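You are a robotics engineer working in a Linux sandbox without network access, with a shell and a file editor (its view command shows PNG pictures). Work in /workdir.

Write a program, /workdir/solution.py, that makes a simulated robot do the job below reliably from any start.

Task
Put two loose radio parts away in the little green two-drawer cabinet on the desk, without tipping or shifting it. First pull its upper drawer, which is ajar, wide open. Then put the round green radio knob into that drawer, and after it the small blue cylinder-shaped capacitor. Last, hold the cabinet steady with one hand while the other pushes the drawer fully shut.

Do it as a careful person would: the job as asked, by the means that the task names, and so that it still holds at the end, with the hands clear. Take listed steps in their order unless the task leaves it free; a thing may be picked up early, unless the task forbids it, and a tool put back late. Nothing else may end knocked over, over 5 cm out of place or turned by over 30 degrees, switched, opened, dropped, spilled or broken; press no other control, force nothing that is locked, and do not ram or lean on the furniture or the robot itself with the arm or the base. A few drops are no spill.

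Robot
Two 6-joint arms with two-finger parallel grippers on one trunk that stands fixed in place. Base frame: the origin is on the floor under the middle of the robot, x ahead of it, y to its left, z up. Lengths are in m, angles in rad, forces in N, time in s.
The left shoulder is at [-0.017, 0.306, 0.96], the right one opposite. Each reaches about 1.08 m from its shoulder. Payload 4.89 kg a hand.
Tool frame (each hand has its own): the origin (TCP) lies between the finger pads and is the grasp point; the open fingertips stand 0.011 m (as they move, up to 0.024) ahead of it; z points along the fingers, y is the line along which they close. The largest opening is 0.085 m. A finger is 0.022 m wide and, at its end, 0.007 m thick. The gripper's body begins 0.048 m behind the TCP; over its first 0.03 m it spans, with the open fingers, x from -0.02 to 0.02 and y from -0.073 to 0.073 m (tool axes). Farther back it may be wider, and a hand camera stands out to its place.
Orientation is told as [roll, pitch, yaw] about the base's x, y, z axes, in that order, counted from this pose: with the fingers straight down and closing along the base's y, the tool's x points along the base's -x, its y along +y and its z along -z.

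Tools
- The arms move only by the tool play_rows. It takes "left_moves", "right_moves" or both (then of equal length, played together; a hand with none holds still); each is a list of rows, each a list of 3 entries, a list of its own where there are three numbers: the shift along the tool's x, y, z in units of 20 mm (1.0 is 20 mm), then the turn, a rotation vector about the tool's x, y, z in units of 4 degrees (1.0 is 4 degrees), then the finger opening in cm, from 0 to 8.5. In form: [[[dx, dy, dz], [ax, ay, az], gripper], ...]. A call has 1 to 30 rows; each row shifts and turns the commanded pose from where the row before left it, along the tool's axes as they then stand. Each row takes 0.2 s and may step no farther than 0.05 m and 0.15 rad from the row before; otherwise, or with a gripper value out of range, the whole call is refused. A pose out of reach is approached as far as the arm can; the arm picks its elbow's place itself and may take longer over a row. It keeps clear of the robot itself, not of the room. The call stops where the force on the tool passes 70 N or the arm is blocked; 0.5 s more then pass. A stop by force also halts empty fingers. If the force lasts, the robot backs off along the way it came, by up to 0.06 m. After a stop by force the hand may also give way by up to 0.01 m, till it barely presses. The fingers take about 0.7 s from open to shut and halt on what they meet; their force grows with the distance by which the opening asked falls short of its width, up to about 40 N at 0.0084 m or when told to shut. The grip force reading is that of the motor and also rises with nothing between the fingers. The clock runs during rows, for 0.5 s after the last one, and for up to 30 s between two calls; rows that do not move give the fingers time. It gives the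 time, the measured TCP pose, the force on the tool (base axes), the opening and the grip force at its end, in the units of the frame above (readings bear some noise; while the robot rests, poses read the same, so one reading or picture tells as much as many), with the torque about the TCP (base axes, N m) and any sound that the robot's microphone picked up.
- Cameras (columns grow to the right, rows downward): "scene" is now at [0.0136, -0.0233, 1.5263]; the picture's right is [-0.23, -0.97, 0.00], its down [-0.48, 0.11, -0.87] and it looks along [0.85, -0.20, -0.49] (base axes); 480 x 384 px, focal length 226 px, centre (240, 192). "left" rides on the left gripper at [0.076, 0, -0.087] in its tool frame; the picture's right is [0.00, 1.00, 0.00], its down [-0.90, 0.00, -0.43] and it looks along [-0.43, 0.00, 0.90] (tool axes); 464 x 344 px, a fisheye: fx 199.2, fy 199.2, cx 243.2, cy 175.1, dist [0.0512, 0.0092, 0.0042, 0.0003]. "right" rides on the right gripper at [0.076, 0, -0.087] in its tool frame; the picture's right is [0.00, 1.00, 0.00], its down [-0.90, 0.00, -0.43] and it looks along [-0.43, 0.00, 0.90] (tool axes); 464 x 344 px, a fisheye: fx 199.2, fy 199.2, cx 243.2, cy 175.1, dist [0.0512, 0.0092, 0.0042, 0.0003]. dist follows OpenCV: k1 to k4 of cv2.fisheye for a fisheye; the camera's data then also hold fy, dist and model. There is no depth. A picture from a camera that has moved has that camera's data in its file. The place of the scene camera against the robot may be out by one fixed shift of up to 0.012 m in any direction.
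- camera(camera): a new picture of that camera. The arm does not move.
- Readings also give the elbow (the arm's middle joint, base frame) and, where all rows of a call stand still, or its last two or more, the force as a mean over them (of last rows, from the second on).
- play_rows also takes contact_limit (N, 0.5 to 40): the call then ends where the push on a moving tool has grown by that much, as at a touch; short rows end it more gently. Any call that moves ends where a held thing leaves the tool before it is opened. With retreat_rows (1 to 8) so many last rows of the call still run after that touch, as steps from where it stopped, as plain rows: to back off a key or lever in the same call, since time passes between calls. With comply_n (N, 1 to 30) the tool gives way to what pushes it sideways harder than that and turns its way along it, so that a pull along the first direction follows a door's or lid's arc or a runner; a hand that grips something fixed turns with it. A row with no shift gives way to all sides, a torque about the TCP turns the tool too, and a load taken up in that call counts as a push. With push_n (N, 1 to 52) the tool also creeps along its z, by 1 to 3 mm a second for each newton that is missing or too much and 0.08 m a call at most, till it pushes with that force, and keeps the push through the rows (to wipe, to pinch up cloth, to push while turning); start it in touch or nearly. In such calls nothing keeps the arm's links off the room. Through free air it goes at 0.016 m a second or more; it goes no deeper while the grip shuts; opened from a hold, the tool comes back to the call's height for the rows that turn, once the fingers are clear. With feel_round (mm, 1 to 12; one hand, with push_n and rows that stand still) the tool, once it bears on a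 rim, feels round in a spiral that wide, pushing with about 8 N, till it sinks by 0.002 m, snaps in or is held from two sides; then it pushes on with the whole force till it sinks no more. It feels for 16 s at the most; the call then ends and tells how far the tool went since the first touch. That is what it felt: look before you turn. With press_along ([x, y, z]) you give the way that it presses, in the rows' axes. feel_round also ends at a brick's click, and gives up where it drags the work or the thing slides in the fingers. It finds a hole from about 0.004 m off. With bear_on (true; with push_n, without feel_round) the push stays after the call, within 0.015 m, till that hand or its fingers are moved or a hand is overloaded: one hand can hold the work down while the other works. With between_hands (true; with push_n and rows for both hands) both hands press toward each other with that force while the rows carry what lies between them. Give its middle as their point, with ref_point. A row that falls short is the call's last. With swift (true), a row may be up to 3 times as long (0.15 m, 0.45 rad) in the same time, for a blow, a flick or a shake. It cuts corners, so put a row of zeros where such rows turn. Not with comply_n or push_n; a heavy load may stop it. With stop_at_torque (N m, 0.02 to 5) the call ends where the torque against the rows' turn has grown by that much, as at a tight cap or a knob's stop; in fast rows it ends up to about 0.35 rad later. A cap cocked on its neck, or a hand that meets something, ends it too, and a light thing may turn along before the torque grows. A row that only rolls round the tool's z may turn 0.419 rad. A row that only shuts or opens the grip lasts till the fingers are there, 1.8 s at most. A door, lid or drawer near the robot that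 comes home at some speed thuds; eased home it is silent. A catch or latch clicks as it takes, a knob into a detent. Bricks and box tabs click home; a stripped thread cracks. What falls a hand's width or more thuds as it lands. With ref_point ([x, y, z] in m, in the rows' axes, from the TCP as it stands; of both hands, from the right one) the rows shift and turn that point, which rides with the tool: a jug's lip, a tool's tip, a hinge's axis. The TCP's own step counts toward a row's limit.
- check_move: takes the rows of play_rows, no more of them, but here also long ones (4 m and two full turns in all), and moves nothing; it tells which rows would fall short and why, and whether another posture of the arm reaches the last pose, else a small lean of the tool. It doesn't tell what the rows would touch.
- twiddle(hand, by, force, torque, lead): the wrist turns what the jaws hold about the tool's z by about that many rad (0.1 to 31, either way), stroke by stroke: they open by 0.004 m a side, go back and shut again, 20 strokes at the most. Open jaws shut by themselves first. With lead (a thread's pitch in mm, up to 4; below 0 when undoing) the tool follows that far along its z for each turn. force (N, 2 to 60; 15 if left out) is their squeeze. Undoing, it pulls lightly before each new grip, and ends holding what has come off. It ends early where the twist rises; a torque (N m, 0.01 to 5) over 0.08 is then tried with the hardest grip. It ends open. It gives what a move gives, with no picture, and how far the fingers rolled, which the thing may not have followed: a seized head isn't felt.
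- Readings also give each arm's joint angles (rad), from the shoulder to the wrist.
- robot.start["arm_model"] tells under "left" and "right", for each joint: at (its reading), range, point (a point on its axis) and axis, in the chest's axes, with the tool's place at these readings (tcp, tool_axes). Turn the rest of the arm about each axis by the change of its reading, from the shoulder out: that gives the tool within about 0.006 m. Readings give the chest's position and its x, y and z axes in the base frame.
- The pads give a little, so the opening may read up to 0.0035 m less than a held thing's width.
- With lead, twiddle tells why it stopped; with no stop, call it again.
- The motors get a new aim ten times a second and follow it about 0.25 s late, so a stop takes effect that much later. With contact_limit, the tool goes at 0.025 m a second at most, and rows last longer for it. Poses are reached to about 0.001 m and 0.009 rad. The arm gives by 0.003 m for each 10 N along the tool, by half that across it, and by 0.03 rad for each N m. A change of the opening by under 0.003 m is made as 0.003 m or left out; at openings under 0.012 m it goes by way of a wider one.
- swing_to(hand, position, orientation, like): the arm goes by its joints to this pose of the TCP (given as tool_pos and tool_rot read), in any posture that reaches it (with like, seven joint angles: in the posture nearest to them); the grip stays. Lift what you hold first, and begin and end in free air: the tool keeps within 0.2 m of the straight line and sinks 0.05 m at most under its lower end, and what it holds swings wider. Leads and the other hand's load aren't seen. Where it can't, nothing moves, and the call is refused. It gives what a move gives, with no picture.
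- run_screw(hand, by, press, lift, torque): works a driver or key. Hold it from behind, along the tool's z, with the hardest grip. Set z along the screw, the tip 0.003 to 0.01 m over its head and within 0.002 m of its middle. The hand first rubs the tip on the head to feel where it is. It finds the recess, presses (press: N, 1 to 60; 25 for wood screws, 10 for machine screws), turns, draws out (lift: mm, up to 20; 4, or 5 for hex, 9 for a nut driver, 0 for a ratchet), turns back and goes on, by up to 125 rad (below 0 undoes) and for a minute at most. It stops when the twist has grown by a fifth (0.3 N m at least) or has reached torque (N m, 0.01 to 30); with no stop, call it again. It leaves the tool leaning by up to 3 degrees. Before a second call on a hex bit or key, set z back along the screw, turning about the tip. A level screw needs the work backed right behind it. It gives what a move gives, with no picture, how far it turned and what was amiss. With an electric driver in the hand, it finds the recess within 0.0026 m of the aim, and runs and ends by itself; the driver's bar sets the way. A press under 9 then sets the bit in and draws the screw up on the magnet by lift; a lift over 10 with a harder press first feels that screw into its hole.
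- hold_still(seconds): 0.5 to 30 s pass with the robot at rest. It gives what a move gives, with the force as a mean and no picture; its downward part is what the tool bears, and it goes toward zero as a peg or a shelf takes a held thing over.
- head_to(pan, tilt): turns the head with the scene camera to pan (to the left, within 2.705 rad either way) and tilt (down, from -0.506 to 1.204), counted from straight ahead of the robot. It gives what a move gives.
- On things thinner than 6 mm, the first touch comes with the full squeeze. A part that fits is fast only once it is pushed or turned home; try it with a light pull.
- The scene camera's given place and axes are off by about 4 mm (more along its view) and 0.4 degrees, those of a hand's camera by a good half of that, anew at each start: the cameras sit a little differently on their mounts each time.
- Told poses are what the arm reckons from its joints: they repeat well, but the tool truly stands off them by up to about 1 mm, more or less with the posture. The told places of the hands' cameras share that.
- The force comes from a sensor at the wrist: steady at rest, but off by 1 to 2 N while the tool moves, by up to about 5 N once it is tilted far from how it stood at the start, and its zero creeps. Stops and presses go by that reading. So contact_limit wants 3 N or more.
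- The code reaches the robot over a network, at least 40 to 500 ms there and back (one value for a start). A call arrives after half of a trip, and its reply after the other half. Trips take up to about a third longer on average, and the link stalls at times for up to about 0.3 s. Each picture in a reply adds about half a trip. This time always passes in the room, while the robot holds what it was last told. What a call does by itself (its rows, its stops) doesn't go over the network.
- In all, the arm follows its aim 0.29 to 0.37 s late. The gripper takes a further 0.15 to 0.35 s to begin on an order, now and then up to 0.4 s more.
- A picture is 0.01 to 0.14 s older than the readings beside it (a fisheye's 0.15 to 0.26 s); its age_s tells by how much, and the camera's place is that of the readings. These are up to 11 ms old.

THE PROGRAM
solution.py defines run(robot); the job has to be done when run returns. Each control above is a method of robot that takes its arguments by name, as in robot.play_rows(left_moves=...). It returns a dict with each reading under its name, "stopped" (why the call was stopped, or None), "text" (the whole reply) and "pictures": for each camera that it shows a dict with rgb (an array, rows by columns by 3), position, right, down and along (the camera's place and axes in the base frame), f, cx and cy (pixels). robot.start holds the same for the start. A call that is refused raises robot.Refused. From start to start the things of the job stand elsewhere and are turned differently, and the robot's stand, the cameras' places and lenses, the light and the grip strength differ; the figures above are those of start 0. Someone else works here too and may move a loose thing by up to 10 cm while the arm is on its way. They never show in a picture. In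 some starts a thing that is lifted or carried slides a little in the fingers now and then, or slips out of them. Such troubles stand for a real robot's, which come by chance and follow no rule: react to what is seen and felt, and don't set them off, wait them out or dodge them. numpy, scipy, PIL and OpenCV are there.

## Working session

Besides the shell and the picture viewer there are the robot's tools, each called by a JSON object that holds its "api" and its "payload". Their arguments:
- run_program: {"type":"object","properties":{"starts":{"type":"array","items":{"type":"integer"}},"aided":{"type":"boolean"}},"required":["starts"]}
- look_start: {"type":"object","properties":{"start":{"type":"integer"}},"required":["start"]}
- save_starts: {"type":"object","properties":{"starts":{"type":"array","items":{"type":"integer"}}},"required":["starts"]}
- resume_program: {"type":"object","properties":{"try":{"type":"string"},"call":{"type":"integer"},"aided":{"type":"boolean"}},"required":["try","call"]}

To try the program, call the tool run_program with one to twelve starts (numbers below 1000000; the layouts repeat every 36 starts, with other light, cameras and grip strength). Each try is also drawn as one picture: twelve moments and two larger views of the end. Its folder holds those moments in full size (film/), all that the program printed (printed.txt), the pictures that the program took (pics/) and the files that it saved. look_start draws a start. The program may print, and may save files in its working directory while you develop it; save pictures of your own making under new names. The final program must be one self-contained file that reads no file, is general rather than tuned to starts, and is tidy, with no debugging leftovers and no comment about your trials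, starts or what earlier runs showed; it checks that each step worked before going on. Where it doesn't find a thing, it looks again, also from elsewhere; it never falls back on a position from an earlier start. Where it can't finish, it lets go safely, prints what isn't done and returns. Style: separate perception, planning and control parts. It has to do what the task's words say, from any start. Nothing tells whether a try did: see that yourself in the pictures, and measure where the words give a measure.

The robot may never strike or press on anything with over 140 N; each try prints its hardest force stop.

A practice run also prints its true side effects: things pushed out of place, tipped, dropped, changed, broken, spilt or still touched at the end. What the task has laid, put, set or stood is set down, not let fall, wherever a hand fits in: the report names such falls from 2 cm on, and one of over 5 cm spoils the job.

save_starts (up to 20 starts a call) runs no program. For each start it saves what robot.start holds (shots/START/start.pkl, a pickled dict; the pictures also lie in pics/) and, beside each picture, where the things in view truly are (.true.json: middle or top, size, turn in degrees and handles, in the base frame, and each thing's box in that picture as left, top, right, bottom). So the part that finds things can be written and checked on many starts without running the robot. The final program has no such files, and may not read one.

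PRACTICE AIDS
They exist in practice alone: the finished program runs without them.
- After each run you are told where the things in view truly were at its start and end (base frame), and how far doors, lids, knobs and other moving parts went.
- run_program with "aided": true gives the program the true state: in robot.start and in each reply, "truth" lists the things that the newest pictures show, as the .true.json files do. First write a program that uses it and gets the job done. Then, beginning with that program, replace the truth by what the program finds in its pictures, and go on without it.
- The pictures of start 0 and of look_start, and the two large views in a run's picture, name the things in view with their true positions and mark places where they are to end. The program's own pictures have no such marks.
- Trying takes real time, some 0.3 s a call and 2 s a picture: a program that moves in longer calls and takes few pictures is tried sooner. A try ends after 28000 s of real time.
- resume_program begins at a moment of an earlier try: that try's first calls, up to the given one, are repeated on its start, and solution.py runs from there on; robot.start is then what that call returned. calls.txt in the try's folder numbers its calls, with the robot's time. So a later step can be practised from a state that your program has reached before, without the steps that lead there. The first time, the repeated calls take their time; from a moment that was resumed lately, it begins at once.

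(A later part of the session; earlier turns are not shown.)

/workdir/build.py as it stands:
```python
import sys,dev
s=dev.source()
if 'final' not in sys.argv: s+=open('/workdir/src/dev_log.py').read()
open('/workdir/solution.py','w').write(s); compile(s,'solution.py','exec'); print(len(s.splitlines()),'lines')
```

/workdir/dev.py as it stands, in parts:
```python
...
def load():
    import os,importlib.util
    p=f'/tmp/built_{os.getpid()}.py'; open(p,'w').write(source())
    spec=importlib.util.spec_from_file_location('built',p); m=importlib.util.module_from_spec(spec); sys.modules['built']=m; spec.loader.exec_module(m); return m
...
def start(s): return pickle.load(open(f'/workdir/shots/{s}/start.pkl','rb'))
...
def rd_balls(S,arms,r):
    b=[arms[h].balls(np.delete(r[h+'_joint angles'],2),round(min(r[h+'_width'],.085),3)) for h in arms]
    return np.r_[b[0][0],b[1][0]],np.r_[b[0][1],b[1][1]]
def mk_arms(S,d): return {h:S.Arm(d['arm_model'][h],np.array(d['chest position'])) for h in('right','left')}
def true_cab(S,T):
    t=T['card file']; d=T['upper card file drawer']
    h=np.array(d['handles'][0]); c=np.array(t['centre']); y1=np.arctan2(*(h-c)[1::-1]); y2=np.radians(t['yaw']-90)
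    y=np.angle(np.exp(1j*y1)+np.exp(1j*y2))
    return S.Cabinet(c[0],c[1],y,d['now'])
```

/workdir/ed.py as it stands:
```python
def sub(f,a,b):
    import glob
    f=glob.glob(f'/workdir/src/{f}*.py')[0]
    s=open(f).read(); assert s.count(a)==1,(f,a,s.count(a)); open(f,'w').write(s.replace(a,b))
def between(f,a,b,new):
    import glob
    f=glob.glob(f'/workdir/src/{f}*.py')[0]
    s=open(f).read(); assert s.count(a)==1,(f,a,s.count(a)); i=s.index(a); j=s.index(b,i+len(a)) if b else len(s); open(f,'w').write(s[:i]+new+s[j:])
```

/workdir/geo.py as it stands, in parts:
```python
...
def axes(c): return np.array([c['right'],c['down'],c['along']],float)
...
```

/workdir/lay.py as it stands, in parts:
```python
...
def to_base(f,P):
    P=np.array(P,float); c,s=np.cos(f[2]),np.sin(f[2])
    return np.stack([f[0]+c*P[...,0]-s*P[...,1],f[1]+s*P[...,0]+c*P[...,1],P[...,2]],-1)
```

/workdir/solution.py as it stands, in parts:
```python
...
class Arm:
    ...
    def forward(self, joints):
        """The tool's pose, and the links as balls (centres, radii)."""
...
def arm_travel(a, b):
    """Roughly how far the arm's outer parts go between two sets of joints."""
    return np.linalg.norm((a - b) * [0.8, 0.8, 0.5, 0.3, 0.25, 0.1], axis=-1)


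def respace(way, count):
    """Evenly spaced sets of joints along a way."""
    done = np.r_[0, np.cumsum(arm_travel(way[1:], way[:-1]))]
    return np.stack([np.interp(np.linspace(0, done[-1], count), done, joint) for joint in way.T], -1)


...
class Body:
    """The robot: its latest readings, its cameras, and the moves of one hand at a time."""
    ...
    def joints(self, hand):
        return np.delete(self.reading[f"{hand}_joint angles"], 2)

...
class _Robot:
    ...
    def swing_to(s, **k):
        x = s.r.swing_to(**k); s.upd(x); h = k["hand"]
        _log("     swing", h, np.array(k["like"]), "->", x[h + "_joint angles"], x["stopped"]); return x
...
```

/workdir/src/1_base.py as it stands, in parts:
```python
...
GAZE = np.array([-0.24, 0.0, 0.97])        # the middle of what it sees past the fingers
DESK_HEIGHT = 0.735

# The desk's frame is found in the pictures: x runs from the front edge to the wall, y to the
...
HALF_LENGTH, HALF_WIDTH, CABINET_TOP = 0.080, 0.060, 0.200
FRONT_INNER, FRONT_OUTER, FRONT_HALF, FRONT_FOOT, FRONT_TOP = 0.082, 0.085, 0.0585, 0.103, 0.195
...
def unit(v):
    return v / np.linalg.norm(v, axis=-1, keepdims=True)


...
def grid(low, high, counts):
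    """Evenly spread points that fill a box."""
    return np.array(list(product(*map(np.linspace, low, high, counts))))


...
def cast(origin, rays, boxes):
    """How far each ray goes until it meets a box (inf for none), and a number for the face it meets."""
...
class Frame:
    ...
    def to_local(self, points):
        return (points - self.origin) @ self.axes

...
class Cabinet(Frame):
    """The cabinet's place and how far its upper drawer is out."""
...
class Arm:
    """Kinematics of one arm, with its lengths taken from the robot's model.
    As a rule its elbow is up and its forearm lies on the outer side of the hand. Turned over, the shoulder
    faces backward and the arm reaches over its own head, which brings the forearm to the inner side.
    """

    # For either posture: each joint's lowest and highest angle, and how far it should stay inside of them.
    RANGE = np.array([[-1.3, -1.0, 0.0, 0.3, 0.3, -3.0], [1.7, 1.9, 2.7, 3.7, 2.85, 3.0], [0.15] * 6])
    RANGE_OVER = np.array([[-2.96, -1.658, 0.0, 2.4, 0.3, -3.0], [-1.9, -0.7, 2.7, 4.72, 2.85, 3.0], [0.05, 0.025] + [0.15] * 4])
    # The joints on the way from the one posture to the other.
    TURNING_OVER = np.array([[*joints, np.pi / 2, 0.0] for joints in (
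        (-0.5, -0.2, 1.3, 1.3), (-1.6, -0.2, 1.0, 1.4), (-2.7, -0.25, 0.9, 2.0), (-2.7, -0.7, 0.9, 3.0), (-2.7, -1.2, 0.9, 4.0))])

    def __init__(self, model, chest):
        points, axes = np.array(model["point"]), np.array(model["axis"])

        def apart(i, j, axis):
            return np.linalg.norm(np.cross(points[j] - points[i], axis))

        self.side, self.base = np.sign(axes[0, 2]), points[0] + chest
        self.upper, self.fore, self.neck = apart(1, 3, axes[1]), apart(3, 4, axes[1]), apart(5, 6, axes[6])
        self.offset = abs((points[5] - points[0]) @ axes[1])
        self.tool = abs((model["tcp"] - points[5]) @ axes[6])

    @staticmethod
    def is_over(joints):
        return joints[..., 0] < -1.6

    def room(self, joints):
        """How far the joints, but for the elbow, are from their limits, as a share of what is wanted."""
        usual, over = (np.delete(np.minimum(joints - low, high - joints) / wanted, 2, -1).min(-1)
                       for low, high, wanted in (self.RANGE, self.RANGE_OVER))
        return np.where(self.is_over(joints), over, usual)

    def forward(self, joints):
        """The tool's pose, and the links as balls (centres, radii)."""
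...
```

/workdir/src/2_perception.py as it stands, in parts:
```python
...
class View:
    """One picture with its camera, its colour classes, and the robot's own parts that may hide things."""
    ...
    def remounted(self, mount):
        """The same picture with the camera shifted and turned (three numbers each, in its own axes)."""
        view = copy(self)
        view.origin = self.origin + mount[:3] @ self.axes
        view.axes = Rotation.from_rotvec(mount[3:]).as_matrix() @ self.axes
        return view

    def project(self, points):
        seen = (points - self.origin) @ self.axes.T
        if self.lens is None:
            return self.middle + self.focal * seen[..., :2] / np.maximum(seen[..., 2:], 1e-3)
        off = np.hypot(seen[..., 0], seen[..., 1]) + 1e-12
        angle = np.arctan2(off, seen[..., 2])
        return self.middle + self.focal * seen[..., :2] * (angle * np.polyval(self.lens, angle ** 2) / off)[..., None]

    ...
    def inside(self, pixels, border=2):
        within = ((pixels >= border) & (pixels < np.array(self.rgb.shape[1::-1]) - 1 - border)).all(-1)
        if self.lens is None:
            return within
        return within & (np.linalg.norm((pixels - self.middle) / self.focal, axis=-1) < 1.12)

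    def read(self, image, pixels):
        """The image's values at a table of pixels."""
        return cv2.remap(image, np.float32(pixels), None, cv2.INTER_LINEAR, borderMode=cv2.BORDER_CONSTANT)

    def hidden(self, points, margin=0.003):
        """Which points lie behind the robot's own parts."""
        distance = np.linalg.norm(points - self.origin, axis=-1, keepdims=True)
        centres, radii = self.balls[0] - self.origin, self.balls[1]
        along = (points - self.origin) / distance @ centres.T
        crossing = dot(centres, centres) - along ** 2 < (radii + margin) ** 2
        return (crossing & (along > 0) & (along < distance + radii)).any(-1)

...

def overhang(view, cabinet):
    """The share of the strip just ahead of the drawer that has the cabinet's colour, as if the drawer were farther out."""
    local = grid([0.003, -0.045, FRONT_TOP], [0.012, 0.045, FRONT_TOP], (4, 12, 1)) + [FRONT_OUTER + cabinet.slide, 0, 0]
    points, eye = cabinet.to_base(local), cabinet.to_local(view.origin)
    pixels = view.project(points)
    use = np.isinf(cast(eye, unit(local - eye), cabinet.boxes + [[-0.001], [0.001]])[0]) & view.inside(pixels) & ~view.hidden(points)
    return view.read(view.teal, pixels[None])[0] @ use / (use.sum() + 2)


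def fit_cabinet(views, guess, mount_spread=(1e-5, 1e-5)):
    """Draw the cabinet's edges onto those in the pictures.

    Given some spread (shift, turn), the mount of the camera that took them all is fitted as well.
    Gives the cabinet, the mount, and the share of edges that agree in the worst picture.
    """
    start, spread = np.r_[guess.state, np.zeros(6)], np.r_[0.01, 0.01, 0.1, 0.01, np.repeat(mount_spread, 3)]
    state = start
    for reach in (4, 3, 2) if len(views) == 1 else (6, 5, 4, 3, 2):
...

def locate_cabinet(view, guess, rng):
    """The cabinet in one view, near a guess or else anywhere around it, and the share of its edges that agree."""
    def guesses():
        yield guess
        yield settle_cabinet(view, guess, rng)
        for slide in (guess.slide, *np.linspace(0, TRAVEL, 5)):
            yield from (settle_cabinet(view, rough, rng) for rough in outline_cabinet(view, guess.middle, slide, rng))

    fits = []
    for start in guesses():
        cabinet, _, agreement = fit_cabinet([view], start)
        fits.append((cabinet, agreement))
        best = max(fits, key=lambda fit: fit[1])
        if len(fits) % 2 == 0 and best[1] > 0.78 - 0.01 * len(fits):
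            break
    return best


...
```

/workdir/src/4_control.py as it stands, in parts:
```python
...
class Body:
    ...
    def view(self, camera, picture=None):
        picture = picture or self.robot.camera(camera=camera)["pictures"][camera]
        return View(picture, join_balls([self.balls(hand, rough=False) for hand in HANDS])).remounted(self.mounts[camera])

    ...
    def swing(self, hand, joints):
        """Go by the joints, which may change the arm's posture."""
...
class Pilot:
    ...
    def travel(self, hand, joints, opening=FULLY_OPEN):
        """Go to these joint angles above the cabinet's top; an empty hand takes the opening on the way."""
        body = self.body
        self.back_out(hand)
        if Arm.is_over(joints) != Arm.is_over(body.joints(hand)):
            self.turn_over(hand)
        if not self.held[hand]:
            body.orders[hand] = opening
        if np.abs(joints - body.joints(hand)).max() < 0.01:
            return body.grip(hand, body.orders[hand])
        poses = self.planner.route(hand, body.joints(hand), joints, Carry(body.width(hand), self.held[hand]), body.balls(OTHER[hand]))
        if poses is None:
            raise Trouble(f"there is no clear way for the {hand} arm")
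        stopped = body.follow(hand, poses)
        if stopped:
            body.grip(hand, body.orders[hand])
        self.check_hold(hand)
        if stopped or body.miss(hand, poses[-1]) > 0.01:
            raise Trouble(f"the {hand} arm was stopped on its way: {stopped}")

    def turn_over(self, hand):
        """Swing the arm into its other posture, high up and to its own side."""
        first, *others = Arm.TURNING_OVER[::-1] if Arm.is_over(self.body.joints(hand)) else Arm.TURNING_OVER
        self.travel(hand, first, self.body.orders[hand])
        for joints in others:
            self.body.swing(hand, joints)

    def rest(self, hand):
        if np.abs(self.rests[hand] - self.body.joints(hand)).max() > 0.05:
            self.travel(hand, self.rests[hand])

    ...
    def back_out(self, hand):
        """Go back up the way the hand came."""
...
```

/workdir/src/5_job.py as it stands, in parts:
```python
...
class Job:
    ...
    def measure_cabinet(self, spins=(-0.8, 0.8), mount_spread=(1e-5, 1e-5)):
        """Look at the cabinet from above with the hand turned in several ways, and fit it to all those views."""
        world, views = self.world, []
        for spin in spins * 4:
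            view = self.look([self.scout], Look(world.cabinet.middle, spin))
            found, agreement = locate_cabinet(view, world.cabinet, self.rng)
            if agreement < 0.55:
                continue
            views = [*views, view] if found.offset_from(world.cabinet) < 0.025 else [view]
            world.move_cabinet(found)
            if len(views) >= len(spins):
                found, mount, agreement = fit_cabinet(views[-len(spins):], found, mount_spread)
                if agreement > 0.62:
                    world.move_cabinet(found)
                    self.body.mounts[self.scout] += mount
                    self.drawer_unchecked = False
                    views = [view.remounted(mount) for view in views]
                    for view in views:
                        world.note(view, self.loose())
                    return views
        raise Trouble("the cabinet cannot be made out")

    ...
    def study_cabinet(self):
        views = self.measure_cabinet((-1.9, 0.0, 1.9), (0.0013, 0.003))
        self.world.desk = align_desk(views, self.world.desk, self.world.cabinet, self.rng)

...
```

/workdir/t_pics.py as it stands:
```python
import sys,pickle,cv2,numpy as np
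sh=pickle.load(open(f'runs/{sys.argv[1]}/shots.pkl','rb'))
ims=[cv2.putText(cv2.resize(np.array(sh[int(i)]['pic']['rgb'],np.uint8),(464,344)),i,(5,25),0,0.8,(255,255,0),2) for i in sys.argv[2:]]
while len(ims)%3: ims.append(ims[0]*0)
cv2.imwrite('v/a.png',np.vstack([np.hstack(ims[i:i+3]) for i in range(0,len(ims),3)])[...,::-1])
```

```bash
cd /workdir && python - <<'E'
from dev import *
d=start(12); m=d['arm_model']['right']
for k,v in m.items(): print(k); print(np.array(v))
E
grep "fit_cab\|picture" runs/022_start27/log.txt | head -50 | cut -c1-120; python t_pics.py 022_start27 0 1 2 3 4 5
```

```text
at
[-0.4915 -0.0747  0.      1.5935  1.519   1.5717 -0.495 ]
range
[[-2.9671  2.9671]
 [-1.6581  1.9548]
 [ 0.      0.    ]
 [ 0.0349  2.8623]
 [-1.1519  4.7648]
 [-2.9671  2.9671]
 [-3.0543  3.0543]]
point
[[ 0.06   -0.42    0.    ]
 [ 0.1251 -0.2983  0.    ]
 [ 0.1251 -0.2983  0.    ]
 [ 0.0353 -0.3989  0.4238]
 [ 0.3805 -0.5836  0.4442]
 [ 0.4404 -0.4716  0.4442]
 [ 0.5286 -0.5189  0.3442]]
axis
[[ 0.      0.      1.    ]
 [ 0.4719  0.8816  0.    ]
 [ 0.      0.      0.    ]
 [ 0.4719  0.8816  0.    ]
 [-0.4719 -0.8816  0.    ]
 [-0.8816  0.4719 -0.0001]
 [-0.0003 -0.0008 -1.    ]]
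slides
[False False False False False False False]
tcp
[ 0.5285 -0.519   0.2022]
tool_axes
[[-1.     -0.0035  0.0003]
 [-0.0035  1.     -0.0008]
 [-0.0003 -0.0008 -1.    ]]
   6.7   picture 0 right
   6.7    fit_cab 1 0.21 err [ -4.4  12.2 161.9  -1.4] true [ 0.748  -0.403  -2.7794  0.025 ]
   6.7    fit_cab 1 0.31 err [  6.8   5.5 167.2 -17.9] true [ 0.748  -0.403  -2.7794  0.025 ]
   6.7    fit_cab 1 0.59 err [-1.1 -1.6 -0.4 -4.1] true [ 0.748  -0.403  -2.7794  0.025 ]
   6.7    fit_cab 1 0.57 err [ 20.5  -1.1 178.3  -6.8] true [ 0.748  -0.403  -2.7794  0.025 ]
   6.7    fit_cab 1 0.58 err [ -2.7  -1.6 179.5 -27. ] true [ 0.748  -0.403  -2.7794  0.025 ]
   6.7    fit_cab 1 0.59 err [-1.  -1.6 -0.3 -3.8] true [ 0.748  -0.403  -2.7794  0.025 ]
   6.7    fit_cab 1 0.59 err [-1.1 -1.6 -0.4 -4.1] true [ 0.748  -0.403  -2.7794  0.025 ]
   6.7    fit_cab 1 0.56 err [ 20.4  -1.2 178.2  -6.7] true [ 0.748  -0.403  -2.7794  0.025 ]
   6.7    fit_cab 1 0.38 err [-21.7  -1.4  -0.1  17.1] true [ 0.748  -0.403  -2.7794  0.025 ]
   6.7    fit_cab 1 0.49 err [ 48.2  -2.4 176.5  21.4] true [ 0.748  -0.403  -2.7794  0.025 ]
   6.7    fit_cab 1 0.65 err [-1.  -1.3 -0.1 56.6] true [ 0.748  -0.403  -2.7794  0.025 ]
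   6.7    fit_cab 1 0.39 err [ 80.3  -3.1 176.1  53.5] true [ 0.748  -0.403  -2.7794  0.025 ]
   6.7    fit_cab 1 0.57 err [-1.1 -1.1 -0.1 76.5] true [ 0.748  -0.403  -2.7794  0.025 ]
   6.7    fit_cab 1 0.36 err [114.9   7.9 179.3  87.3] true [ 0.748  -0.403  -2.7794  0.025 ]
  17.6   picture 1 right
  17.6    fit_cab 1 0.57 err [ 1.6  1.2 -0.2 53.5] true [ 0.748  -0.403  -2.7794  0.025 ]
  17.6    fit_cab 1 0.58 err [ 1.6  1.3 -0.1 52.6] true [ 0.748  -0.403  -2.7794  0.025 ]
  17.6    fit_cab 1 0.53 err [ 25.8   0.9 179.4  59.2] true [ 0.748  -0.403  -2.7794  0.025 ]
  17.6    fit_cab 1 0.45 err [-45.9   1.8  -0.5  45.5] true [ 0.748  -0.403  -2.7794  0.025 ]
  17.6    fit_cab 1 0.66 err [ 1.7  1.3 -0.5 -2.3] true [ 0.748  -0.403  -2.7794  0.025 ]
  17.6    fit_cab 1 0.70 err [ -0.1   1.  179.9 -25.1] true [ 0.748  -0.403  -2.7794  0.025 ]
  17.6    fit_cab 1 0.66 err [ 25.8   0.7 179.5  -3.9] true [ 0.748  -0.403  -2.7794  0.025 ]
  17.6    fit_cab 1 0.68 err [ 1.6  1.3 -0.5 -2. ] true [ 0.748  -0.403  -2.7794  0.025 ]
  26.2   picture 2 right
  26.2    fit_cab 1 0.86 err [  1.6  -1.4 179.8 -25.1] true [ 0.748  -0.403  -2.7794  0.025 ]
  26.2    fit_cab 1 0.65 err [  0.4  -1.5 179.8 -27. ] true [ 0.748  -0.403  -2.7794  0.025 ]
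  36.8   picture 3 right
  36.8    fit_cab 1 0.63 err [ -2.4  -1.6 180.  -27. ] true [ 0.748  -0.403  -2.7794  0.025 ]
  36.8    fit_cab 1 0.63 err [ -2.4  -1.6 180.  -27. ] true [ 0.748  -0.403  -2.7794  0.025 ]
  36.8    fit_cab 1 0.21 err [ -0.4  -1.5  -0.  -18.8] true [ 0.748  -0.403  -2.7794  0.025 ]
  36.8    fit_cab 1 0.63 err [ -2.4  -1.6 180.  -27. ] true [ 0.748  -0.403  -2.7794  0.025 ]
  36.8    fit_cab 1 0.62 err [ -2.4  -1.6 179.9 -27. ] true [ 0.748  -0.403  -2.7794  0.025 ]
  36.8    fit_cab 1 0.56 err [-0.4 -1.1 -0.4 -2.9] true [ 0.748  -0.403  -2.7794  0.025 ]
  36.8    fit_cab 1 0.58 err [-0.4 -1.1 -0.3 -2.8] true [ 0.748  -0.403  -2.7794  0.025 ]
  36.8    fit_cab 1 0.54 err [ 22.   -2.3 179.4  -6.1] true [ 0.748  -0.403  -2.7794  0.025 ]
  36.8    fit_cab 1 0.40 err [-23.   -1.   -0.3  19.7] true [ 0.748  -0.403  -2.7794  0.025 ]
  36.8    fit_cab 1 0.41 err [ 45.1  -2.7 179.7  17.1] true [ 0.748  -0.403  -2.7794  0.025 ]
  36.8    fit_cab 1 0.57 err [-0.6 -1.3  0.4 68.7] true [ 0.748  -0.403  -2.7794  0.025 ]
  36.8    fit_cab 1 0.38 err [  73.9   -1.7 -178.2   46.6] true [ 0.748  -0.403  -2.7794  0.025 ]
  36.8    fit_cab 1 0.54 err [-0.4 -1.2 -0.1 84.1] true [ 0.748  -0.403  -2.7794  0.025 ]
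  36.8    fit_cab 1 0.34 err [110.2 -13.3 179.8  82.2] true [ 0.748  -0.403  -2.7794  0.025 ]
  36.8    fit_cab 3 1.00 err [ -0.   -0.8 179.8 -27. ] true [ 0.748  -0.403  -2.7794  0.025 ] [ 1.3  0.6 -6.1 -0.5 -0.3 
  70.3   picture 4 right
 119.0   picture 5 right
 153.1   picture 6 right
 233.1   picture 7 right
 314.8   picture 8 right
 395.3   picture 9 right
 474.2   picture 10 right
```

View /workdir/v/a.png

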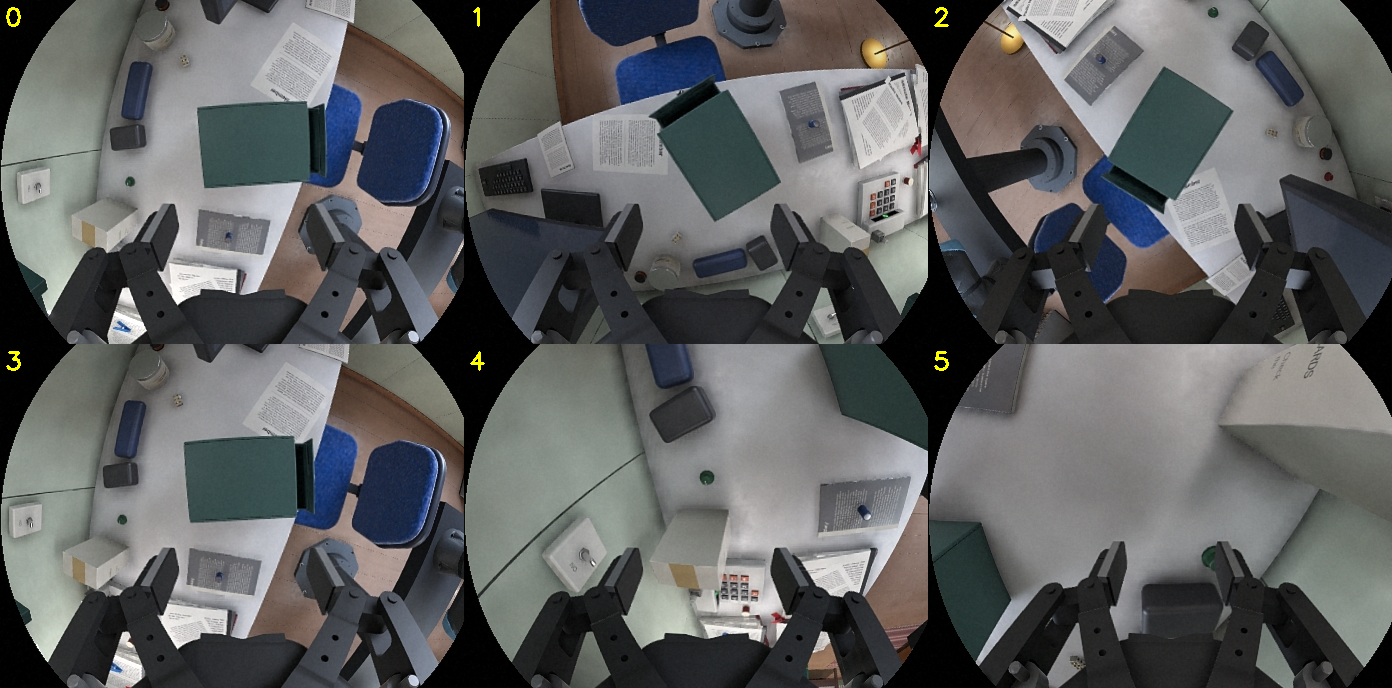

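```bash
cd /workdir && cp solution.py keep/solution_022.py && python - <<'E'
from dev import *
S=load(); d=start(12); a=mk_arms(S,d)['right']
for j in ([-2.7,-.7,.9,3,1.5708,0],[-0.424,-0.143,0.845,0.929,-1.829,0.838]):
    p=a.forward(np.array(j))[0]; print(p.point,p.axes.round(2).tolist())
E
cat > exp_swing.py <<'E'
np.set_printoptions(precision=3, suppress=True, linewidth=200)
def run(robot):
    b = Body(robot); a = b.arms["right"]
    def go(j):
        j = np.array([*j, np.pi / 2, 0.0][:6])
        pose, _ = a.forward(j)
        o = Rotation.from_matrix(pose.axes * [-1, 1, -1]).as_euler("xyz")
        try:
            b.reading = robot.swing_to(hand="right", position=pose.point.tolist(), orientation=o.tolist(), like=np.insert(j, 2, 0).tolist())
        except robot.Refused as r:
            print(j, "REFUSED", r); return None
        print(j, "->", b.joints("right"), b.reading["time_s"], b.reading["text"][:150].replace("\n", " | "))
        return arm_travel(b.joints("right"), j) < 0.1
    for j in ((-1.0, -0.2, 1.2, 1.3), (-1.6, -0.2, 1.0, 1.4), (-2.7, -0.25, 0.9, 2.0)): go(j)
    A, B = np.array((-2.7, -0.25, 0.9, 2.0)), np.array((-2.7, -0.7, 0.9, 2.0))
    for t in np.linspace(0, 1, 6)[1:]:
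        if go(A + t * (B - A)) is False: return
    A, B = B, np.array((-2.7, -1.2, 0.9, 4.0))
    for t in np.linspace(0, 1, 7)[1:]:
        if go(A + t * (B - A)) is False: return
E
cat src/[1-4]_*.py exp_swing.py > solution.py
```

```text
[ 0.3062 -0.4518  1.9308] [[-0.85, 0.43, -0.3], [-0.4, -0.9, -0.14], [-0.33, 0.0, 0.94]]
[ 0.306  -0.4519  1.9305] [[-0.85, 0.43, -0.3], [-0.4, -0.9, -0.14], [-0.34, 0.0, 0.94]]
```

{"api": "run_program", "payload": {"starts": [12], "aided": true}}

```text
start 12: the program ran to its end; ended at 24 s after 14 calls; force stops 0; side effects: none; picture: runs/023_start12/film.png
truly, at the start (base frame, m): upper card file drawer middle [0.803, -0.418, 0.869], slid to 0.025 (shut 0.0, open 0.116); inside of the upper card file drawer top [0.816, -0.42, 0.846], turned -97.0 degrees; capacitor middle [0.73, -0.15, 0.755], turned -90.0 degrees; card file middle [0.85, -0.424, 0.835], turned -97.0 degrees
truly, at the end (base frame, m): upper card file drawer middle [0.803, -0.418, 0.869], slid to 0.025 (shut 0.0, open 0.116); capacitor middle [0.73, -0.15, 0.755], turned -90.0 degrees; card file middle [0.85, -0.424, 0.835], turned -97.0 degrees; storage tin middle [0.994, -0.115, 1.495], turned -101.0 degrees; storage tin middle [1.02, -0.04, 1.5], turned -66.0 degrees; storage tin middle [1.07, -0.115, 1.532], turned -106.0 degrees; storage tin middle [0.994, 0.035, 1.484], turned -122.0 degrees; cardboard box middle [1.01, -0.13, 1.73], turned -90.0 degrees; storage tin middle [1.105, -0.04, 1.539], turned -71.0 degrees; storage tin middle [1.07, 0.035, 1.502], turned -61.0 degrees; storage tin middle [1.02, 0.11, 1.495], turned -97.0 degrees; cardboard box middle [1.0, 0.015, 1.78], turned -90.0 degrees; storage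 tin middle [1.08, -0.005, 1.76], turned -90.0 degrees; storage tin middle [0.994, 0.185, 1.49], turned -72.0 degrees; storage tin middle [1.105, 0.11, 1.55], turned -86.0 degrees; water bill middle [1.05, -0.015, 1.182], its own corners [[0.976, -0.12, 1.182], [1.124, -0.12, 1.182], [1.124, 0.09, 1.182], [0.976, 0.09, 1.182]], 100% lying open
truly, parts that move: upper card file drawer slides from 0 (shut) to 116 (open) mm: 25 at the start, 25 to 25 on the way, 25 at the end
2.002  1.553 -0.002] 10.1 time_s: 10.1 | left_tool_pos: [0.3878, -0.0131, 1.2003] | left_tool_rot: [0.0, 0.0, 0.0] | left_force: [-0.8, 0.9, -0.4] | left_torque: [-0.13, -0.13, -0.03] | 
[-2.7   -0.52   0.9    2.     1.571  0.   ] -> [-2.695 -0.52   0.904  2.005  1.574 -0.002] 11.3 time_s: 11.3 | left_tool_pos: [0.3882, -0.013, 1.2002] | left_tool_rot: [0.0, 0.0, 0.0] | left_force: [0.4, 0.0, -0.1] | left_torque: [-0.01, 0.01, 0.0] | left_
[-2.7   -0.61   0.9    2.     1.571  0.   ] -> [-2.697 -0.607  0.897  1.997  1.571 -0.002] 12.5 time_s: 12.5 | left_tool_pos: [0.388, -0.0133, 1.2002] | left_tool_rot: [0.0, 0.0, 0.0] | left_force: [0.0, 0.2, 0.3] | left_torque: [-0.04, -0.01, -0.01] | lef
[-2.7   -0.7    0.9    2.     1.571  0.   ] -> [-2.693 -0.7    0.904  2.005  1.573 -0.003] 13.7 time_s: 13.7 | left_tool_pos: [0.3881, -0.013, 1.2002] | left_tool_rot: [0.0, 0.0, 0.0] | left_force: [0.2, 0.7, 1.0] | left_torque: [-0.1, 0.04, -0.01] | left_
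[-2.7   -0.783  0.9    2.333  1.571  0.   ] -> [-2.698 -0.782  0.895  2.325  1.569 -0.002] 15.1 time_s: 15.1 | left_tool_pos: [0.388, -0.013, 1.2003] | left_tool_rot: [0.0, 0.0, 0.0] | left_force: [0.5, 0.3, 0.6] | left_torque: [-0.03, 0.06, 0.0] | left_wi
[-2.7   -0.867  0.9    2.667  1.571  0.   ] -> [-2.7   -0.867  0.899  2.66   1.569  0.003] 16.6 time_s: 16.6 | left_tool_pos: [0.3881, -0.013, 1.2003] | left_tool_rot: [0.0, 0.0, 0.0] | left_force: [0.0, 0.5, 0.8] | left_torque: [-0.07, 0.0, -0.01] | left_
[-2.7   -0.95   0.9    3.     1.571  0.   ] -> [-2.698 -0.953  0.904  2.998  1.571  0.002] 18.0 time_s: 18.0 | left_tool_pos: [0.388, -0.0131, 1.2003] | left_tool_rot: [0.0, 0.0, 0.0] | left_force: [-0.1, 0.6, 0.7] | left_torque: [-0.09, -0.02, 0.01] | lef
[-2.7   -1.033  0.9    3.333  1.571  0.   ] -> [-2.702 -1.037  0.904  3.334  1.573  0.003] 19.5 time_s: 19.5 | left_tool_pos: [0.3881, -0.0131, 1.2003] | left_tool_rot: [0.0, 0.0, 0.0] | left_force: [-0.1, 0.5, 0.1] | left_torque: [-0.08, -0.01, 0.0] | lef
[-2.7   -1.117  0.9    3.667  1.571  0.   ] -> [-2.7   -1.121  0.909  3.67   1.573  0.003] 21.1 time_s: 21.1 | left_tool_pos: [0.3879, -0.013, 1.2003] | left_tool_rot: [0.0, 0.0, 0.0] | left_force: [-0.2, 0.5, -0.1] | left_torque: [-0.09, -0.02, -0.01] | l
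[-2.7   -1.2    0.9    4.     1.571  0.   ] -> [-2.702 -1.203  0.904  3.999  1.574  0.002] 23.5 time_s: 23.5 | left_tool_pos: [0.388, -0.0132, 1.2003] | left_tool_rot: [0.0, 0.0, 0.0] | left_force: [-0.1, 0.1, -0.1] | left_torque: [-0.02, 0.0, -0.01] | lef
```

```bash
cd /workdir && cut -c1-110 runs/023_start12/printed.txt | head -8; cat > exp_swing.py <<'E'
np.set_printoptions(precision=3, suppress=True, linewidth=200)
def run(robot):
    b = Body(robot); a = b.arms["right"]
    def go(j):
        pose, _ = a.forward(j)
        o = Rotation.from_matrix(pose.axes * [-1, 1, -1]).as_euler("xyz")
        try:
            b.reading = robot.swing_to(hand="right", position=pose.point.tolist(), orientation=o.tolist(), like=np.insert(j, 2, 0).tolist())
        except robot.Refused as r:
            print(j, "REFUSED", r); return False
        ok = arm_travel(b.joints("right"), j) < 0.1
        if not ok: print(j, "->", b.joints("right"))
        return ok
    W = np.array([[*j, np.pi / 2, 0] for j in ((-0.5, -0.2, 1.3, 1.3), (-1.6, -0.2, 1.0, 1.4), (-2.7, -0.25, 0.9, 2.0), (-2.7, -0.7, 0.9, 2.0), (-2.7, -1.2, 0.9, 4.0))])
    go(W[0])
    for n in (20, 17, 14, 11, 9):
        way = respace(W, n)
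        for w in (way, way[::-1]):
            res = [go(j) for j in w[1:]]
            print(n, "".join("+" if r else "-" for r in res), b.reading["time_s"])
E
cat src/[1-4]_*.py exp_swing.py > solution.py
```

```text
[-1.    -0.2    1.2    1.3    1.571  0.   ] -> [-1.002 -0.201  1.201  1.3    1.567 -0.002] 1.7 time_s: 1.7 | l
[-1.6   -0.2    1.     1.4    1.571  0.   ] -> [-1.602 -0.202  1.004  1.403  1.569 -0.003] 4.4 time_s: 4.4 | l
[-2.7   -0.25   0.9    2.     1.571  0.   ] -> [-2.707 -0.251  0.897  1.995  1.56  -0.005] 6.8 time_s: 6.8 | l
[-2.7   -0.34   0.9    2.     1.571  0.   ] -> [-2.71  -0.34   0.899  1.995  1.56   0.   ] 8.9 time_s: 8.9 | l
[-2.7   -0.43   0.9    2.     1.571  0.   ] -> [-2.717 -0.433  0.902  2.002  1.553 -0.002] 10.1 time_s: 10.1 |
[-2.7   -0.52   0.9    2.     1.571  0.   ] -> [-2.695 -0.52   0.904  2.005  1.574 -0.002] 11.3 time_s: 11.3 |
[-2.7   -0.61   0.9    2.     1.571  0.   ] -> [-2.697 -0.607  0.897  1.997  1.571 -0.002] 12.5 time_s: 12.5 |
[-2.7   -0.7    0.9    2.     1.571  0.   ] -> [-2.693 -0.7    0.904  2.005  1.573 -0.003] 13.7 time_s: 13.7 |
```

{"api": "run_program", "payload": {"starts": [12], "aided": true}}

```text
start 12: the program ran to its end; ended at 216 s after 133 calls; force stops 0; side effects: none; picture: runs/024_start12/film.png
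truly, at the start (base frame, m): upper card file drawer middle [0.803, -0.418, 0.869], slid to 0.025 (shut 0.0, open 0.116); inside of the upper card file drawer top [0.816, -0.42, 0.846], turned -97.0 degrees; capacitor middle [0.73, -0.15, 0.755], turned -90.0 degrees; card file middle [0.85, -0.424, 0.835], turned -97.0 degrees
truly, at the end (base frame, m): upper card file drawer middle [0.803, -0.418, 0.869], slid to 0.025 (shut 0.0, open 0.116); radio knob middle [1.066, -0.173, 0.743], turned 72.0 degrees; inside of the upper card file drawer top [0.816, -0.42, 0.846], turned -97.0 degrees; capacitor middle [0.73, -0.15, 0.755], turned -90.0 degrees; card file middle [0.85, -0.424, 0.835], turned -97.0 degrees
truly, parts that move: upper card file drawer slides from 0 (shut) to 116 (open) mm: 25 at the start, 25 to 25 on the way, 25 at the end
20 +++++++++++++++++++ 28.1
20 +++++++++++++++++++ 57.2
17 ++++++++++++++++ 82.2
17 ++++++++++++++++ 106.9
[-2.7   -0.74   0.9    2.16   1.571  0.   ] REFUSED it found no way there; nothing moved
[-2.7   -0.893  0.9    2.773  1.571  0.   ] REFUSED it found no way there; nothing moved
[-2.7   -1.047  0.9    3.387  1.571  0.   ] REFUSED it found no way there; nothing moved
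14 +++++++++---+ 124.6
14 +++++++++++++ 144.8
[-2.7   -0.801  0.9    2.405  1.571  0.   ] -> [-0.321 -0.061  0.86   1.471 -2.108  0.571]
[-2.7   -1.001  0.9    3.203  1.571  0.   ] -> [-0.084  0.14   0.908  0.911 -1.492  0.518]
11 +++++++--+ 170.6
11 ++++++++++ 186.3
[-2.7   -0.702  0.9    2.007  1.571  0.   ] REFUSED it found no way there; nothing moved
[-2.7   -0.951  0.9    3.003  1.571  0.   ] REFUSED it found no way there; nothing moved
9 +++++--+ 201.6
9 ++++++++ 215.8
```

```bash
cd /workdir && export OMP_NUM_THREADS=1 OPENBLAS_NUM_THREADS=1 && python - <<'E'
from ed import *
sub(1,'''    TURNING_OVER = np.array([[*joints, np.pi / 2, 0.0] for joints in (
        (-0.5, -0.2, 1.3, 1.3), (-1.6, -0.2, 1.0, 1.4), (-2.7, -0.25, 0.9, 2.0), (-2.7, -0.7, 0.9, 3.0), (-2.7, -1.2, 0.9, 4.0))])''',
'''    TURNING_OVER = np.array([[*joints, np.pi / 2, 0.0] for joints in (
        (-0.5, -0.2, 1.3, 1.3), (-2.7, -0.25, 0.9, 2.0), (-2.7, -0.7, 0.9, 2.0), (-2.7, -1.2, 0.9, 4.0))])''')
sub(1,'''    @staticmethod
    def is_over(joints):
        return joints[..., 0] < -1.6
''','''    def is_over(self, joints):
        _, lift, bend, nod, _, _ = np.moveaxis(joints, -1, 0)
        return self.upper * np.sin(lift) + self.fore * np.sin(lift + bend) + self.neck * np.cos(lift + bend - nod) < 0
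''')
sub(4,'''        body = self.body
        self.back_out(hand)
        if Arm.is_over(joints) != Arm.is_over(body.joints(hand)):
            self.turn_over(hand)
''','''        body, over = self.body, self.body.arms[hand].is_over(joints)
        self.back_out(hand)
        if over != body.arms[hand].is_over(body.joints(hand)):
            self.turn_over(hand, over)
''')
between(4,'''    def turn_over(self, hand):''','''    def rest(self''','''    def turn_over(self, hand, over):
        """Swing the arm over or back, high up and to its own side. Only short swings keep to the way that is meant."""
        first, *others = respace(Arm.TURNING_OVER, 30)[::1 if over else -1]
        self.travel(hand, first, self.body.orders[hand])
        for joints in others:
            self.body.swing(hand, joints)

''')
E
cat > t_over.py <<'E'
from dev import *
import lay,glob,time,re
S=load(); rng=np.random.default_rng(0)
def strip(view,cab,x0,x1):
    local=S.grid([x0,-.045,S.FRONT_TOP],[x1,.045,S.FRONT_TOP],(6,12,1))
    points,eye=cab.to_base(local),cab.to_local(view.origin); px=view.project(points)
    use=np.isinf(S.cast(eye,S.unit(local-eye),cab.boxes+[[-.001],[.001]])[0])&view.inside(px)&~view.hidden(points)
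    return view.read(view.teal,px[None])[0]@use/(use.sum()+2)
out=[]
for r in sorted(glob.glob('runs/018_*')+glob.glob('runs/02[0-2]*')):
    sh=pickle.load(open(r+'/shots.pkl','rb')); s=int(r.split('start')[1]); arms=mk_arms(S,start(s%36))
    k=next(i for i,x in enumerate(sh) if np.any(x['mount']!=0)); m=sh[k]['mount']; good=[];bad=[]
    for i,x in enumerate(sh):
        if i>=k and not ({'measure_cabinet','confirm_cabinet'}&set(x['who'])): continue
        v=S.View(x['pic'],rd_balls(S,arms,x['reading'])).remounted(m if i<k else x['mount']); c=true_cab(S,x['truth'])
        good.append(strip(v,c,-.096,-.084))
        if i<k: bad.append(strip(v,S.Cabinet(*c.state[:2],c.yaw+np.pi,-.002),-.096,-.084))
    print(r,'true max %.2f'%max(good),np.round(np.sort(good)[-3:],2),'flipped',np.round(bad,2),flush=True)
E
timeout 550 python t_over.py
```

```text
runs/018_start1 true max 0.00 [0. 0. 0.] flipped [0.97 0.97 0.97]
runs/018_start15 true max 0.22 [0.   0.05 0.22] flipped [0.9  0.97 0.96]
runs/018_start18 true max 0.00 [0. 0. 0.] flipped [0.97 0.9  0.97]
runs/018_start29 true max 0.00 [0. 0. 0.] flipped [0.97 0.9  0.97]
runs/018_start5 true max 0.00 [0. 0. 0.] flipped [0.97 0.9  0.97]
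runs/018_start6 true max 0.03 [0.02 0.03 0.03] flipped [0.9  0.81 0.92]
runs/020_start11 true max 0.00 [0. 0. 0.] flipped [0.95 0.94 0.94]
runs/020_start3 true max 0.01 [0.   0.01 0.01] flipped [0.97 0.97 0.97]
runs/020_start33 true max 0.01 [0.   0.   0.01] flipped [0.95 0.9  0.91]
runs/020_start7 true max 0.00 [0. 0. 0.] flipped [0.97 0.8  0.91]
runs/020_start8 true max 0.02 [0.   0.01 0.02] flipped [0.97 0.97 0.97]
runs/020_start9 true max 0.01 [0.   0.   0.01] flipped [0.97 0.89 0.97]
runs/021_start12 true max 0.01 [0.   0.   0.01] flipped [0.97 0.51 0.97]
runs/021_start14 true max 0.00 [0. 0. 0.] flipped [0.92 0.79 0.93]
runs/021_start17 true max 0.02 [0.01 0.02 0.02] flipped [0.97 0.96 0.97]
runs/021_start21 true max 0.26 [0.   0.04 0.26] flipped [0.91 0.93 0.93 0.96]
runs/021_start22 true max 0.00 [0. 0. 0.] flipped [0.97 0.89 0.97]
runs/021_start26 true max 0.01 [0.   0.   0.01] flipped [0.95 0.97 0.97]
runs/022_start12 true max 0.00 [0. 0. 0.] flipped [0.97 0.53 0.97]
runs/022_start27 true max 0.00 [0. 0. 0.] flipped [0.97 0.81 0.97 0.97]
```

```bash
cd /workdir && export OMP_NUM_THREADS=1 OPENBLAS_NUM_THREADS=1 && python - <<'E'
from ed import *
between(2,'def overhang(','def fit_cabinet(','''def overhang(view, cabinet):
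    """The share of a strip just ahead of the drawer, or just behind the body, that has the cabinet's colour."""
    strip, eye, shares = grid([0, -0.045, FRONT_TOP], [0.009, 0.045, FRONT_TOP], (4, 12, 1)), cabinet.to_local(view.origin), []
    for start in (FRONT_OUTER + cabinet.slide + 0.003, -HALF_LENGTH - 0.017):
        local = strip + [start, 0, 0]
        points = cabinet.to_base(local)
        pixels, beside = view.project(points), np.isinf(cast(eye, unit(local - eye), cabinet.boxes + [[-0.001], [0.001]])[0])
        use = beside & view.inside(pixels) & ~view.hidden(points)
        shares.append(view.read(view.teal, pixels[None])[0] @ use / (use.sum() + 2))
    return max(shares)


''')
sub(2,"def fit_cabinet(views, guess, mount_spread=(1e-5, 1e-5)):","def fit_cabinet(views, guess, mount_spread=KNOWN_MOUNT):")
sub(2,"def locate_cabinet(view, guess, rng):","def locate_cabinet(view, guess, mount_spread, rng):")
sub(2,"        cabinet, _, agreement = fit_cabinet([view], start)\n        fits","        cabinet, _, agreement = fit_cabinet([view], start, mount_spread)\n        fits")
sub(1,"DESK_HEIGHT = 0.735\n","KNOWN_MOUNT, LOOSE_MOUNT = (1e-5, 1e-5), (0.0013, 0.003)     # how far such a camera may be shifted and turned\nDESK_HEIGHT = 0.735\n")
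sub(5,"mount_spread=(1e-5, 1e-5)):","mount_spread=KNOWN_MOUNT):")
sub(5,"locate_cabinet(view, world.cabinet, self.rng)","locate_cabinet(view, world.cabinet, mount_spread, self.rng)")
sub(5,"(0.0013, 0.003))","LOOSE_MOUNT)")
E
cat > t_study.py <<'E'
from dev import *
import lay,glob,time,re
S=load(); rng=np.random.default_rng(0)
sp=eval(sys.argv[1])
def err(c,t): return np.r_[t.to_local(c.origin)[:2]*1e3,np.degrees((c.yaw-t.yaw+np.pi)%(2*np.pi)-np.pi),(c.slide-t.slide)*1e3].round(0).astype(int).tolist()
for r in sorted(glob.glob('runs/018_*')+glob.glob('runs/02[0-2]*')):
    sh=pickle.load(open(r+'/shots.pkl','rb')); s=int(r.split('start')[1]); arms=mk_arms(S,start(s%36)); t0=time.time()
    c=S.Cabinet(*sh[0]['cab']); V=[]; o=[]
    for x in sh[:3]:
        v=S.View(x['pic'],rd_balls(S,arms,x['reading'])); V.append(v); t=true_cab(S,x['truth'])
        c,a=S.locate_cabinet(v,c,sp,rng); o.append('%.2f %s'%(a,err(c,t)))
    c,m,a=S.fit_cabinet(V,c,S.LOOSE_MOUNT)
    print(r[5:],*o,'=> %.2f'%a,err(c,t),(m*1e3).round(1)[:3],'%.0fs'%(time.time()-t0),flush=True)
E
timeout 550 python t_study.py "(0.0013,0.003)" > /tmp/a1.txt & timeout 550 python t_study.py "(0.003,0.003)" > /tmp/a2.txt; wait; cat /tmp/a1.txt; echo; cat /tmp/a2.txt
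```

```text
018_start1 0.90 [0, 1, 0, 0] 0.94 [1, -1, 0, 0] 0.97 [-2, -1, 0, 0] => 0.90 [0, 0, 0, 0] [-0.5 -0.6 -2.5] 2s
018_start15 0.87 [2, -1, 0, 1] 0.94 [-2, 0, 0, 1] 0.89 [1, 3, 0, 1] => 0.87 [0, 1, 0, 1] [ 1.4  1.5 -3. ] 2s
018_start18 0.97 [0, -3, 0, 0] 0.95 [-1, 0, 0, 0] 0.88 [2, 0, 0, 1] => 0.96 [0, 0, 0, 0] [ 0.6  0.9 -2.4] 2s
018_start29 0.95 [5, -3, 0, 0] 0.92 [-3, -2, -1, -1] 0.96 [1, 4, 0, 0] => 0.94 [1, 0, 0, 0] [ 1.2  0.1 -2.3] 2s
018_start5 0.94 [2, 1, 0, 1] 0.96 [-3, 4, 0, -1] 0.90 [-2, 1, 0, 1] => 0.92 [0, 0, 0, 0] [-0.7  3.  -3.9] 2s
018_start6 0.88 [2, -4, 0, -2] 0.94 [2, 6, 0, -1] 0.96 [1, -2, 0, 1] => 0.87 [1, 1, 0, -1] [ 1.9 -1.5 -4.3] 2s
020_start11 0.92 [-1, 2, -1, -2] 0.88 [3, 1, 0, 0] 0.93 [0, -2, 0, 1] => 0.85 [1, 0, 0, 0] [ 2.4  1.  -7.5] 2s
020_start3 0.89 [-1, 1, 0, 1] 0.95 [1, 1, 0, 1] 0.94 [0, 0, 0, 0] => 0.89 [0, 1, 0, 1] [ 0.6 -0.1 -1.5] 2s
020_start33 0.96 [-3, -3, 0, 1] 0.97 [-2, 3, 0, 0] 0.95 [3, -1, 0, 1] => 0.94 [-1, 0, 0, 1] [-1.3  3.4 -4.4] 2s
020_start7 0.95 [1, 0, 0, 1] 0.94 [2, 1, 0, 1] 0.85 [1, 1, 0, 1] => 0.89 [1, 1, 0, 1] [ 0.3  0.5 -0.4] 2s
020_start8 0.88 [-2, -1, 0, 0] 0.92 [0, 1, 0, 0] 0.88 [1, -2, 0, 0] => 0.89 [0, -1, 0, 0] [-0.1  1.8 -2.6] 2s
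020_start9 0.93 [-1, -2, 0, 0] 0.96 [0, 1, 0, 0] 0.87 [3, -1, 0, 1] => 0.93 [1, 0, 0, 0] [ 0.5  1.1 -2.1] 2s
021_start12 0.97 [0, 2, 0, 1] 0.87 [2, 0, 0, 1] 0.95 [-1, 1, 0, 1] => 0.87 [0, 1, 0, 1] [-0.8  0.2 -1. ] 2s
021_start14 0.90 [1, 4, 0, 0] 0.85 [1, -1, 0, 1] 0.91 [-3, 1, 0, 1] => 0.85 [-1, 1, 0, 1] [-0.8  2.4 -2. ] 2s
021_start17 0.87 [3, 3, 0, 0] 0.87 [2, -3, 0, 1] 0.86 [-3, 0, 0, 1] => 0.87 [1, 0, 0, 1] [-1.4  3.  -3.2] 2s
021_start21 0.91 [-3, -1, 0, 0] 0.91 [1, 3, 0, 0] 0.91 [3, -2, 0, 1] => 0.90 [0, 0, 0, 0] [-0.4  3.2 -9. ] 2s
021_start22 0.94 [-3, -1, 0, -1] 0.85 [1, 3, 0, 1] 0.95 [3, -2, 0, 1] => 0.93 [0, 0, 0, 1] [ 0.9 -0.5 -2.6] 2s
021_start26 0.88 [2, -5, 0, 0] 0.91 [-3, 1, 0, 0] 0.94 [1, 2, 0, 0] => 0.87 [0, 0, 0, 0] [ 2.8  0.3 -1.8] 2s
022_start12 0.98 [1, 2, 0, 1] 0.89 [2, 0, 0, 1] 0.91 [-1, 1, 0, 1] => 0.84 [0, 1, 0, 1] [-1.   0.4 -1. ] 2s
022_start27 0.90 [-2, 0, 0, -1] 0.91 [1, 0, 0, 0] 0.96 [0, -2, 0, 1] => 0.90 [0, -1, 0, 0] [ 1.3  0.7 -6.5] 2s

018_start1 0.89 [0, 1, 0, 0] 0.95 [1, -1, 0, 0] 0.96 [-2, -1, 0, 1] => 0.91 [0, 0, 0, 0] [-0.6 -0.7 -2.5] 2s
018_start15 0.87 [2, -1, 0, 1] 0.94 [-2, 0, 0, 1] 0.89 [1, 3, 0, 1] => 0.87 [0, 1, 0, 1] [ 1.4  1.5 -3. ] 2s
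018_start18 0.97 [0, -2, 0, 0] 0.95 [-1, -1, 0, 0] 0.89 [2, 0, 0, 1] => 0.96 [0, 0, 0, 0] [ 0.7  0.9 -2.4] 2s
018_start29 0.95 [5, -2, 0, 0] 0.92 [-3, -2, -1, -1] 0.96 [1, 4, 0, 0] => 0.93 [1, 0, 0, 0] [ 1.3  0.1 -2.3] 2s
018_start5 0.94 [2, 1, 0, 1] 0.95 [-3, 3, 0, -1] 0.90 [-2, 1, 0, 1] => 0.93 [0, 0, 0, 0] [-0.8  3.  -3.9] 2s
018_start6 0.89 [3, -3, 0, -2] 0.93 [2, 6, 0, -1] 0.94 [1, 6, 0, 1] => 0.87 [1, 1, 0, -1] [ 1.9 -1.5 -4.3] 2s
020_start11 0.91 [-1, 2, -1, -2] 0.87 [4, 1, 0, 0] 0.93 [0, -2, 0, 1] => 0.85 [1, 0, 0, 0] [ 2.4  1.  -7.5] 2s
020_start3 0.89 [-1, 1, 0, 1] 0.95 [0, 1, 0, 1] 0.96 [0, 0, 0, 0] => 0.89 [0, 1, 0, 1] [ 0.5 -0.1 -1.5] 2s
020_start33 0.96 [-3, -3, 0, 1] 0.96 [-2, 3, 0, 0] 0.95 [3, 0, 0, 1] => 0.94 [-1, 0, 0, 1] [-1.2  3.3 -4.4] 2s
020_start7 0.95 [1, 0, 0, 1] 0.94 [1, 1, 0, 1] 0.85 [1, 1, 0, 1] => 0.89 [1, 1, 0, 1] [ 0.3  0.5 -0.4] 2s
020_start8 0.89 [-1, -1, 0, 0] 0.92 [0, 1, 0, 0] 0.89 [1, -1, 0, 0] => 0.88 [0, -1, 0, 0] [-0.1  1.8 -2.6] 2s
020_start9 0.93 [-1, -2, 0, 0] 0.96 [0, 1, 0, 0] 0.88 [3, -1, 0, 1] => 0.93 [1, 0, 0, 0] [ 0.5  1.1 -2.1] 2s
021_start12 0.97 [1, 2, 0, 1] 0.87 [2, 0, 0, 1] 0.95 [-1, 1, 0, 1] => 0.86 [0, 1, 0, 1] [-0.8  0.3 -1. ] 2s
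021_start14 0.91 [1, 4, 0, 0] 0.85 [1, 0, 0, 1] 0.90 [-3, 1, 0, 1] => 0.85 [-1, 1, 0, 1] [-0.8  2.4 -2. ] 2s
021_start17 0.88 [3, 3, 0, 0] 0.87 [2, -2, 0, 1] 0.87 [-2, 0, 0, 1] => 0.87 [1, 0, 0, 1] [-1.4  3.  -3.2] 2s
021_start21 0.91 [-3, -1, 0, 0] 0.91 [1, 3, 0, 0] 0.91 [3, -2, 0, 1] => 0.90 [0, 0, 0, 0] [-0.4  3.2 -9. ] 2s
021_start22 0.93 [-3, -1, 0, -1] 0.85 [0, 3, 0, 1] 0.95 [2, -2, 0, 1] => 0.93 [0, 0, 0, 1] [ 0.8 -0.6 -2.6] 2s
021_start26 0.87 [2, -6, 0, 0] 0.91 [-3, 1, 0, 0] 0.94 [1, 2, 0, 0] => 0.88 [0, 0, 0, 0] [ 2.8  0.3 -1.8] 2s
022_start12 0.98 [1, 2, 0, 1] 0.89 [2, 0, 0, 1] 0.93 [-1, 1, 0, 1] => 0.84 [0, 1, 0, 1] [-1.1  0.4 -1. ] 2s
022_start27 0.90 [-2, 0, 0, -1] 0.92 [1, 0, 0, 0] 0.96 [0, -2, 0, 1] => 0.90 [0, -1, 0, 0] [ 1.3  0.7 -6.5] 2s
```

```bash
cd /workdir && echo 'ATTEMPTS = 3' >> src/dev_log.py && python build.py
```

```text
2062 lines
```

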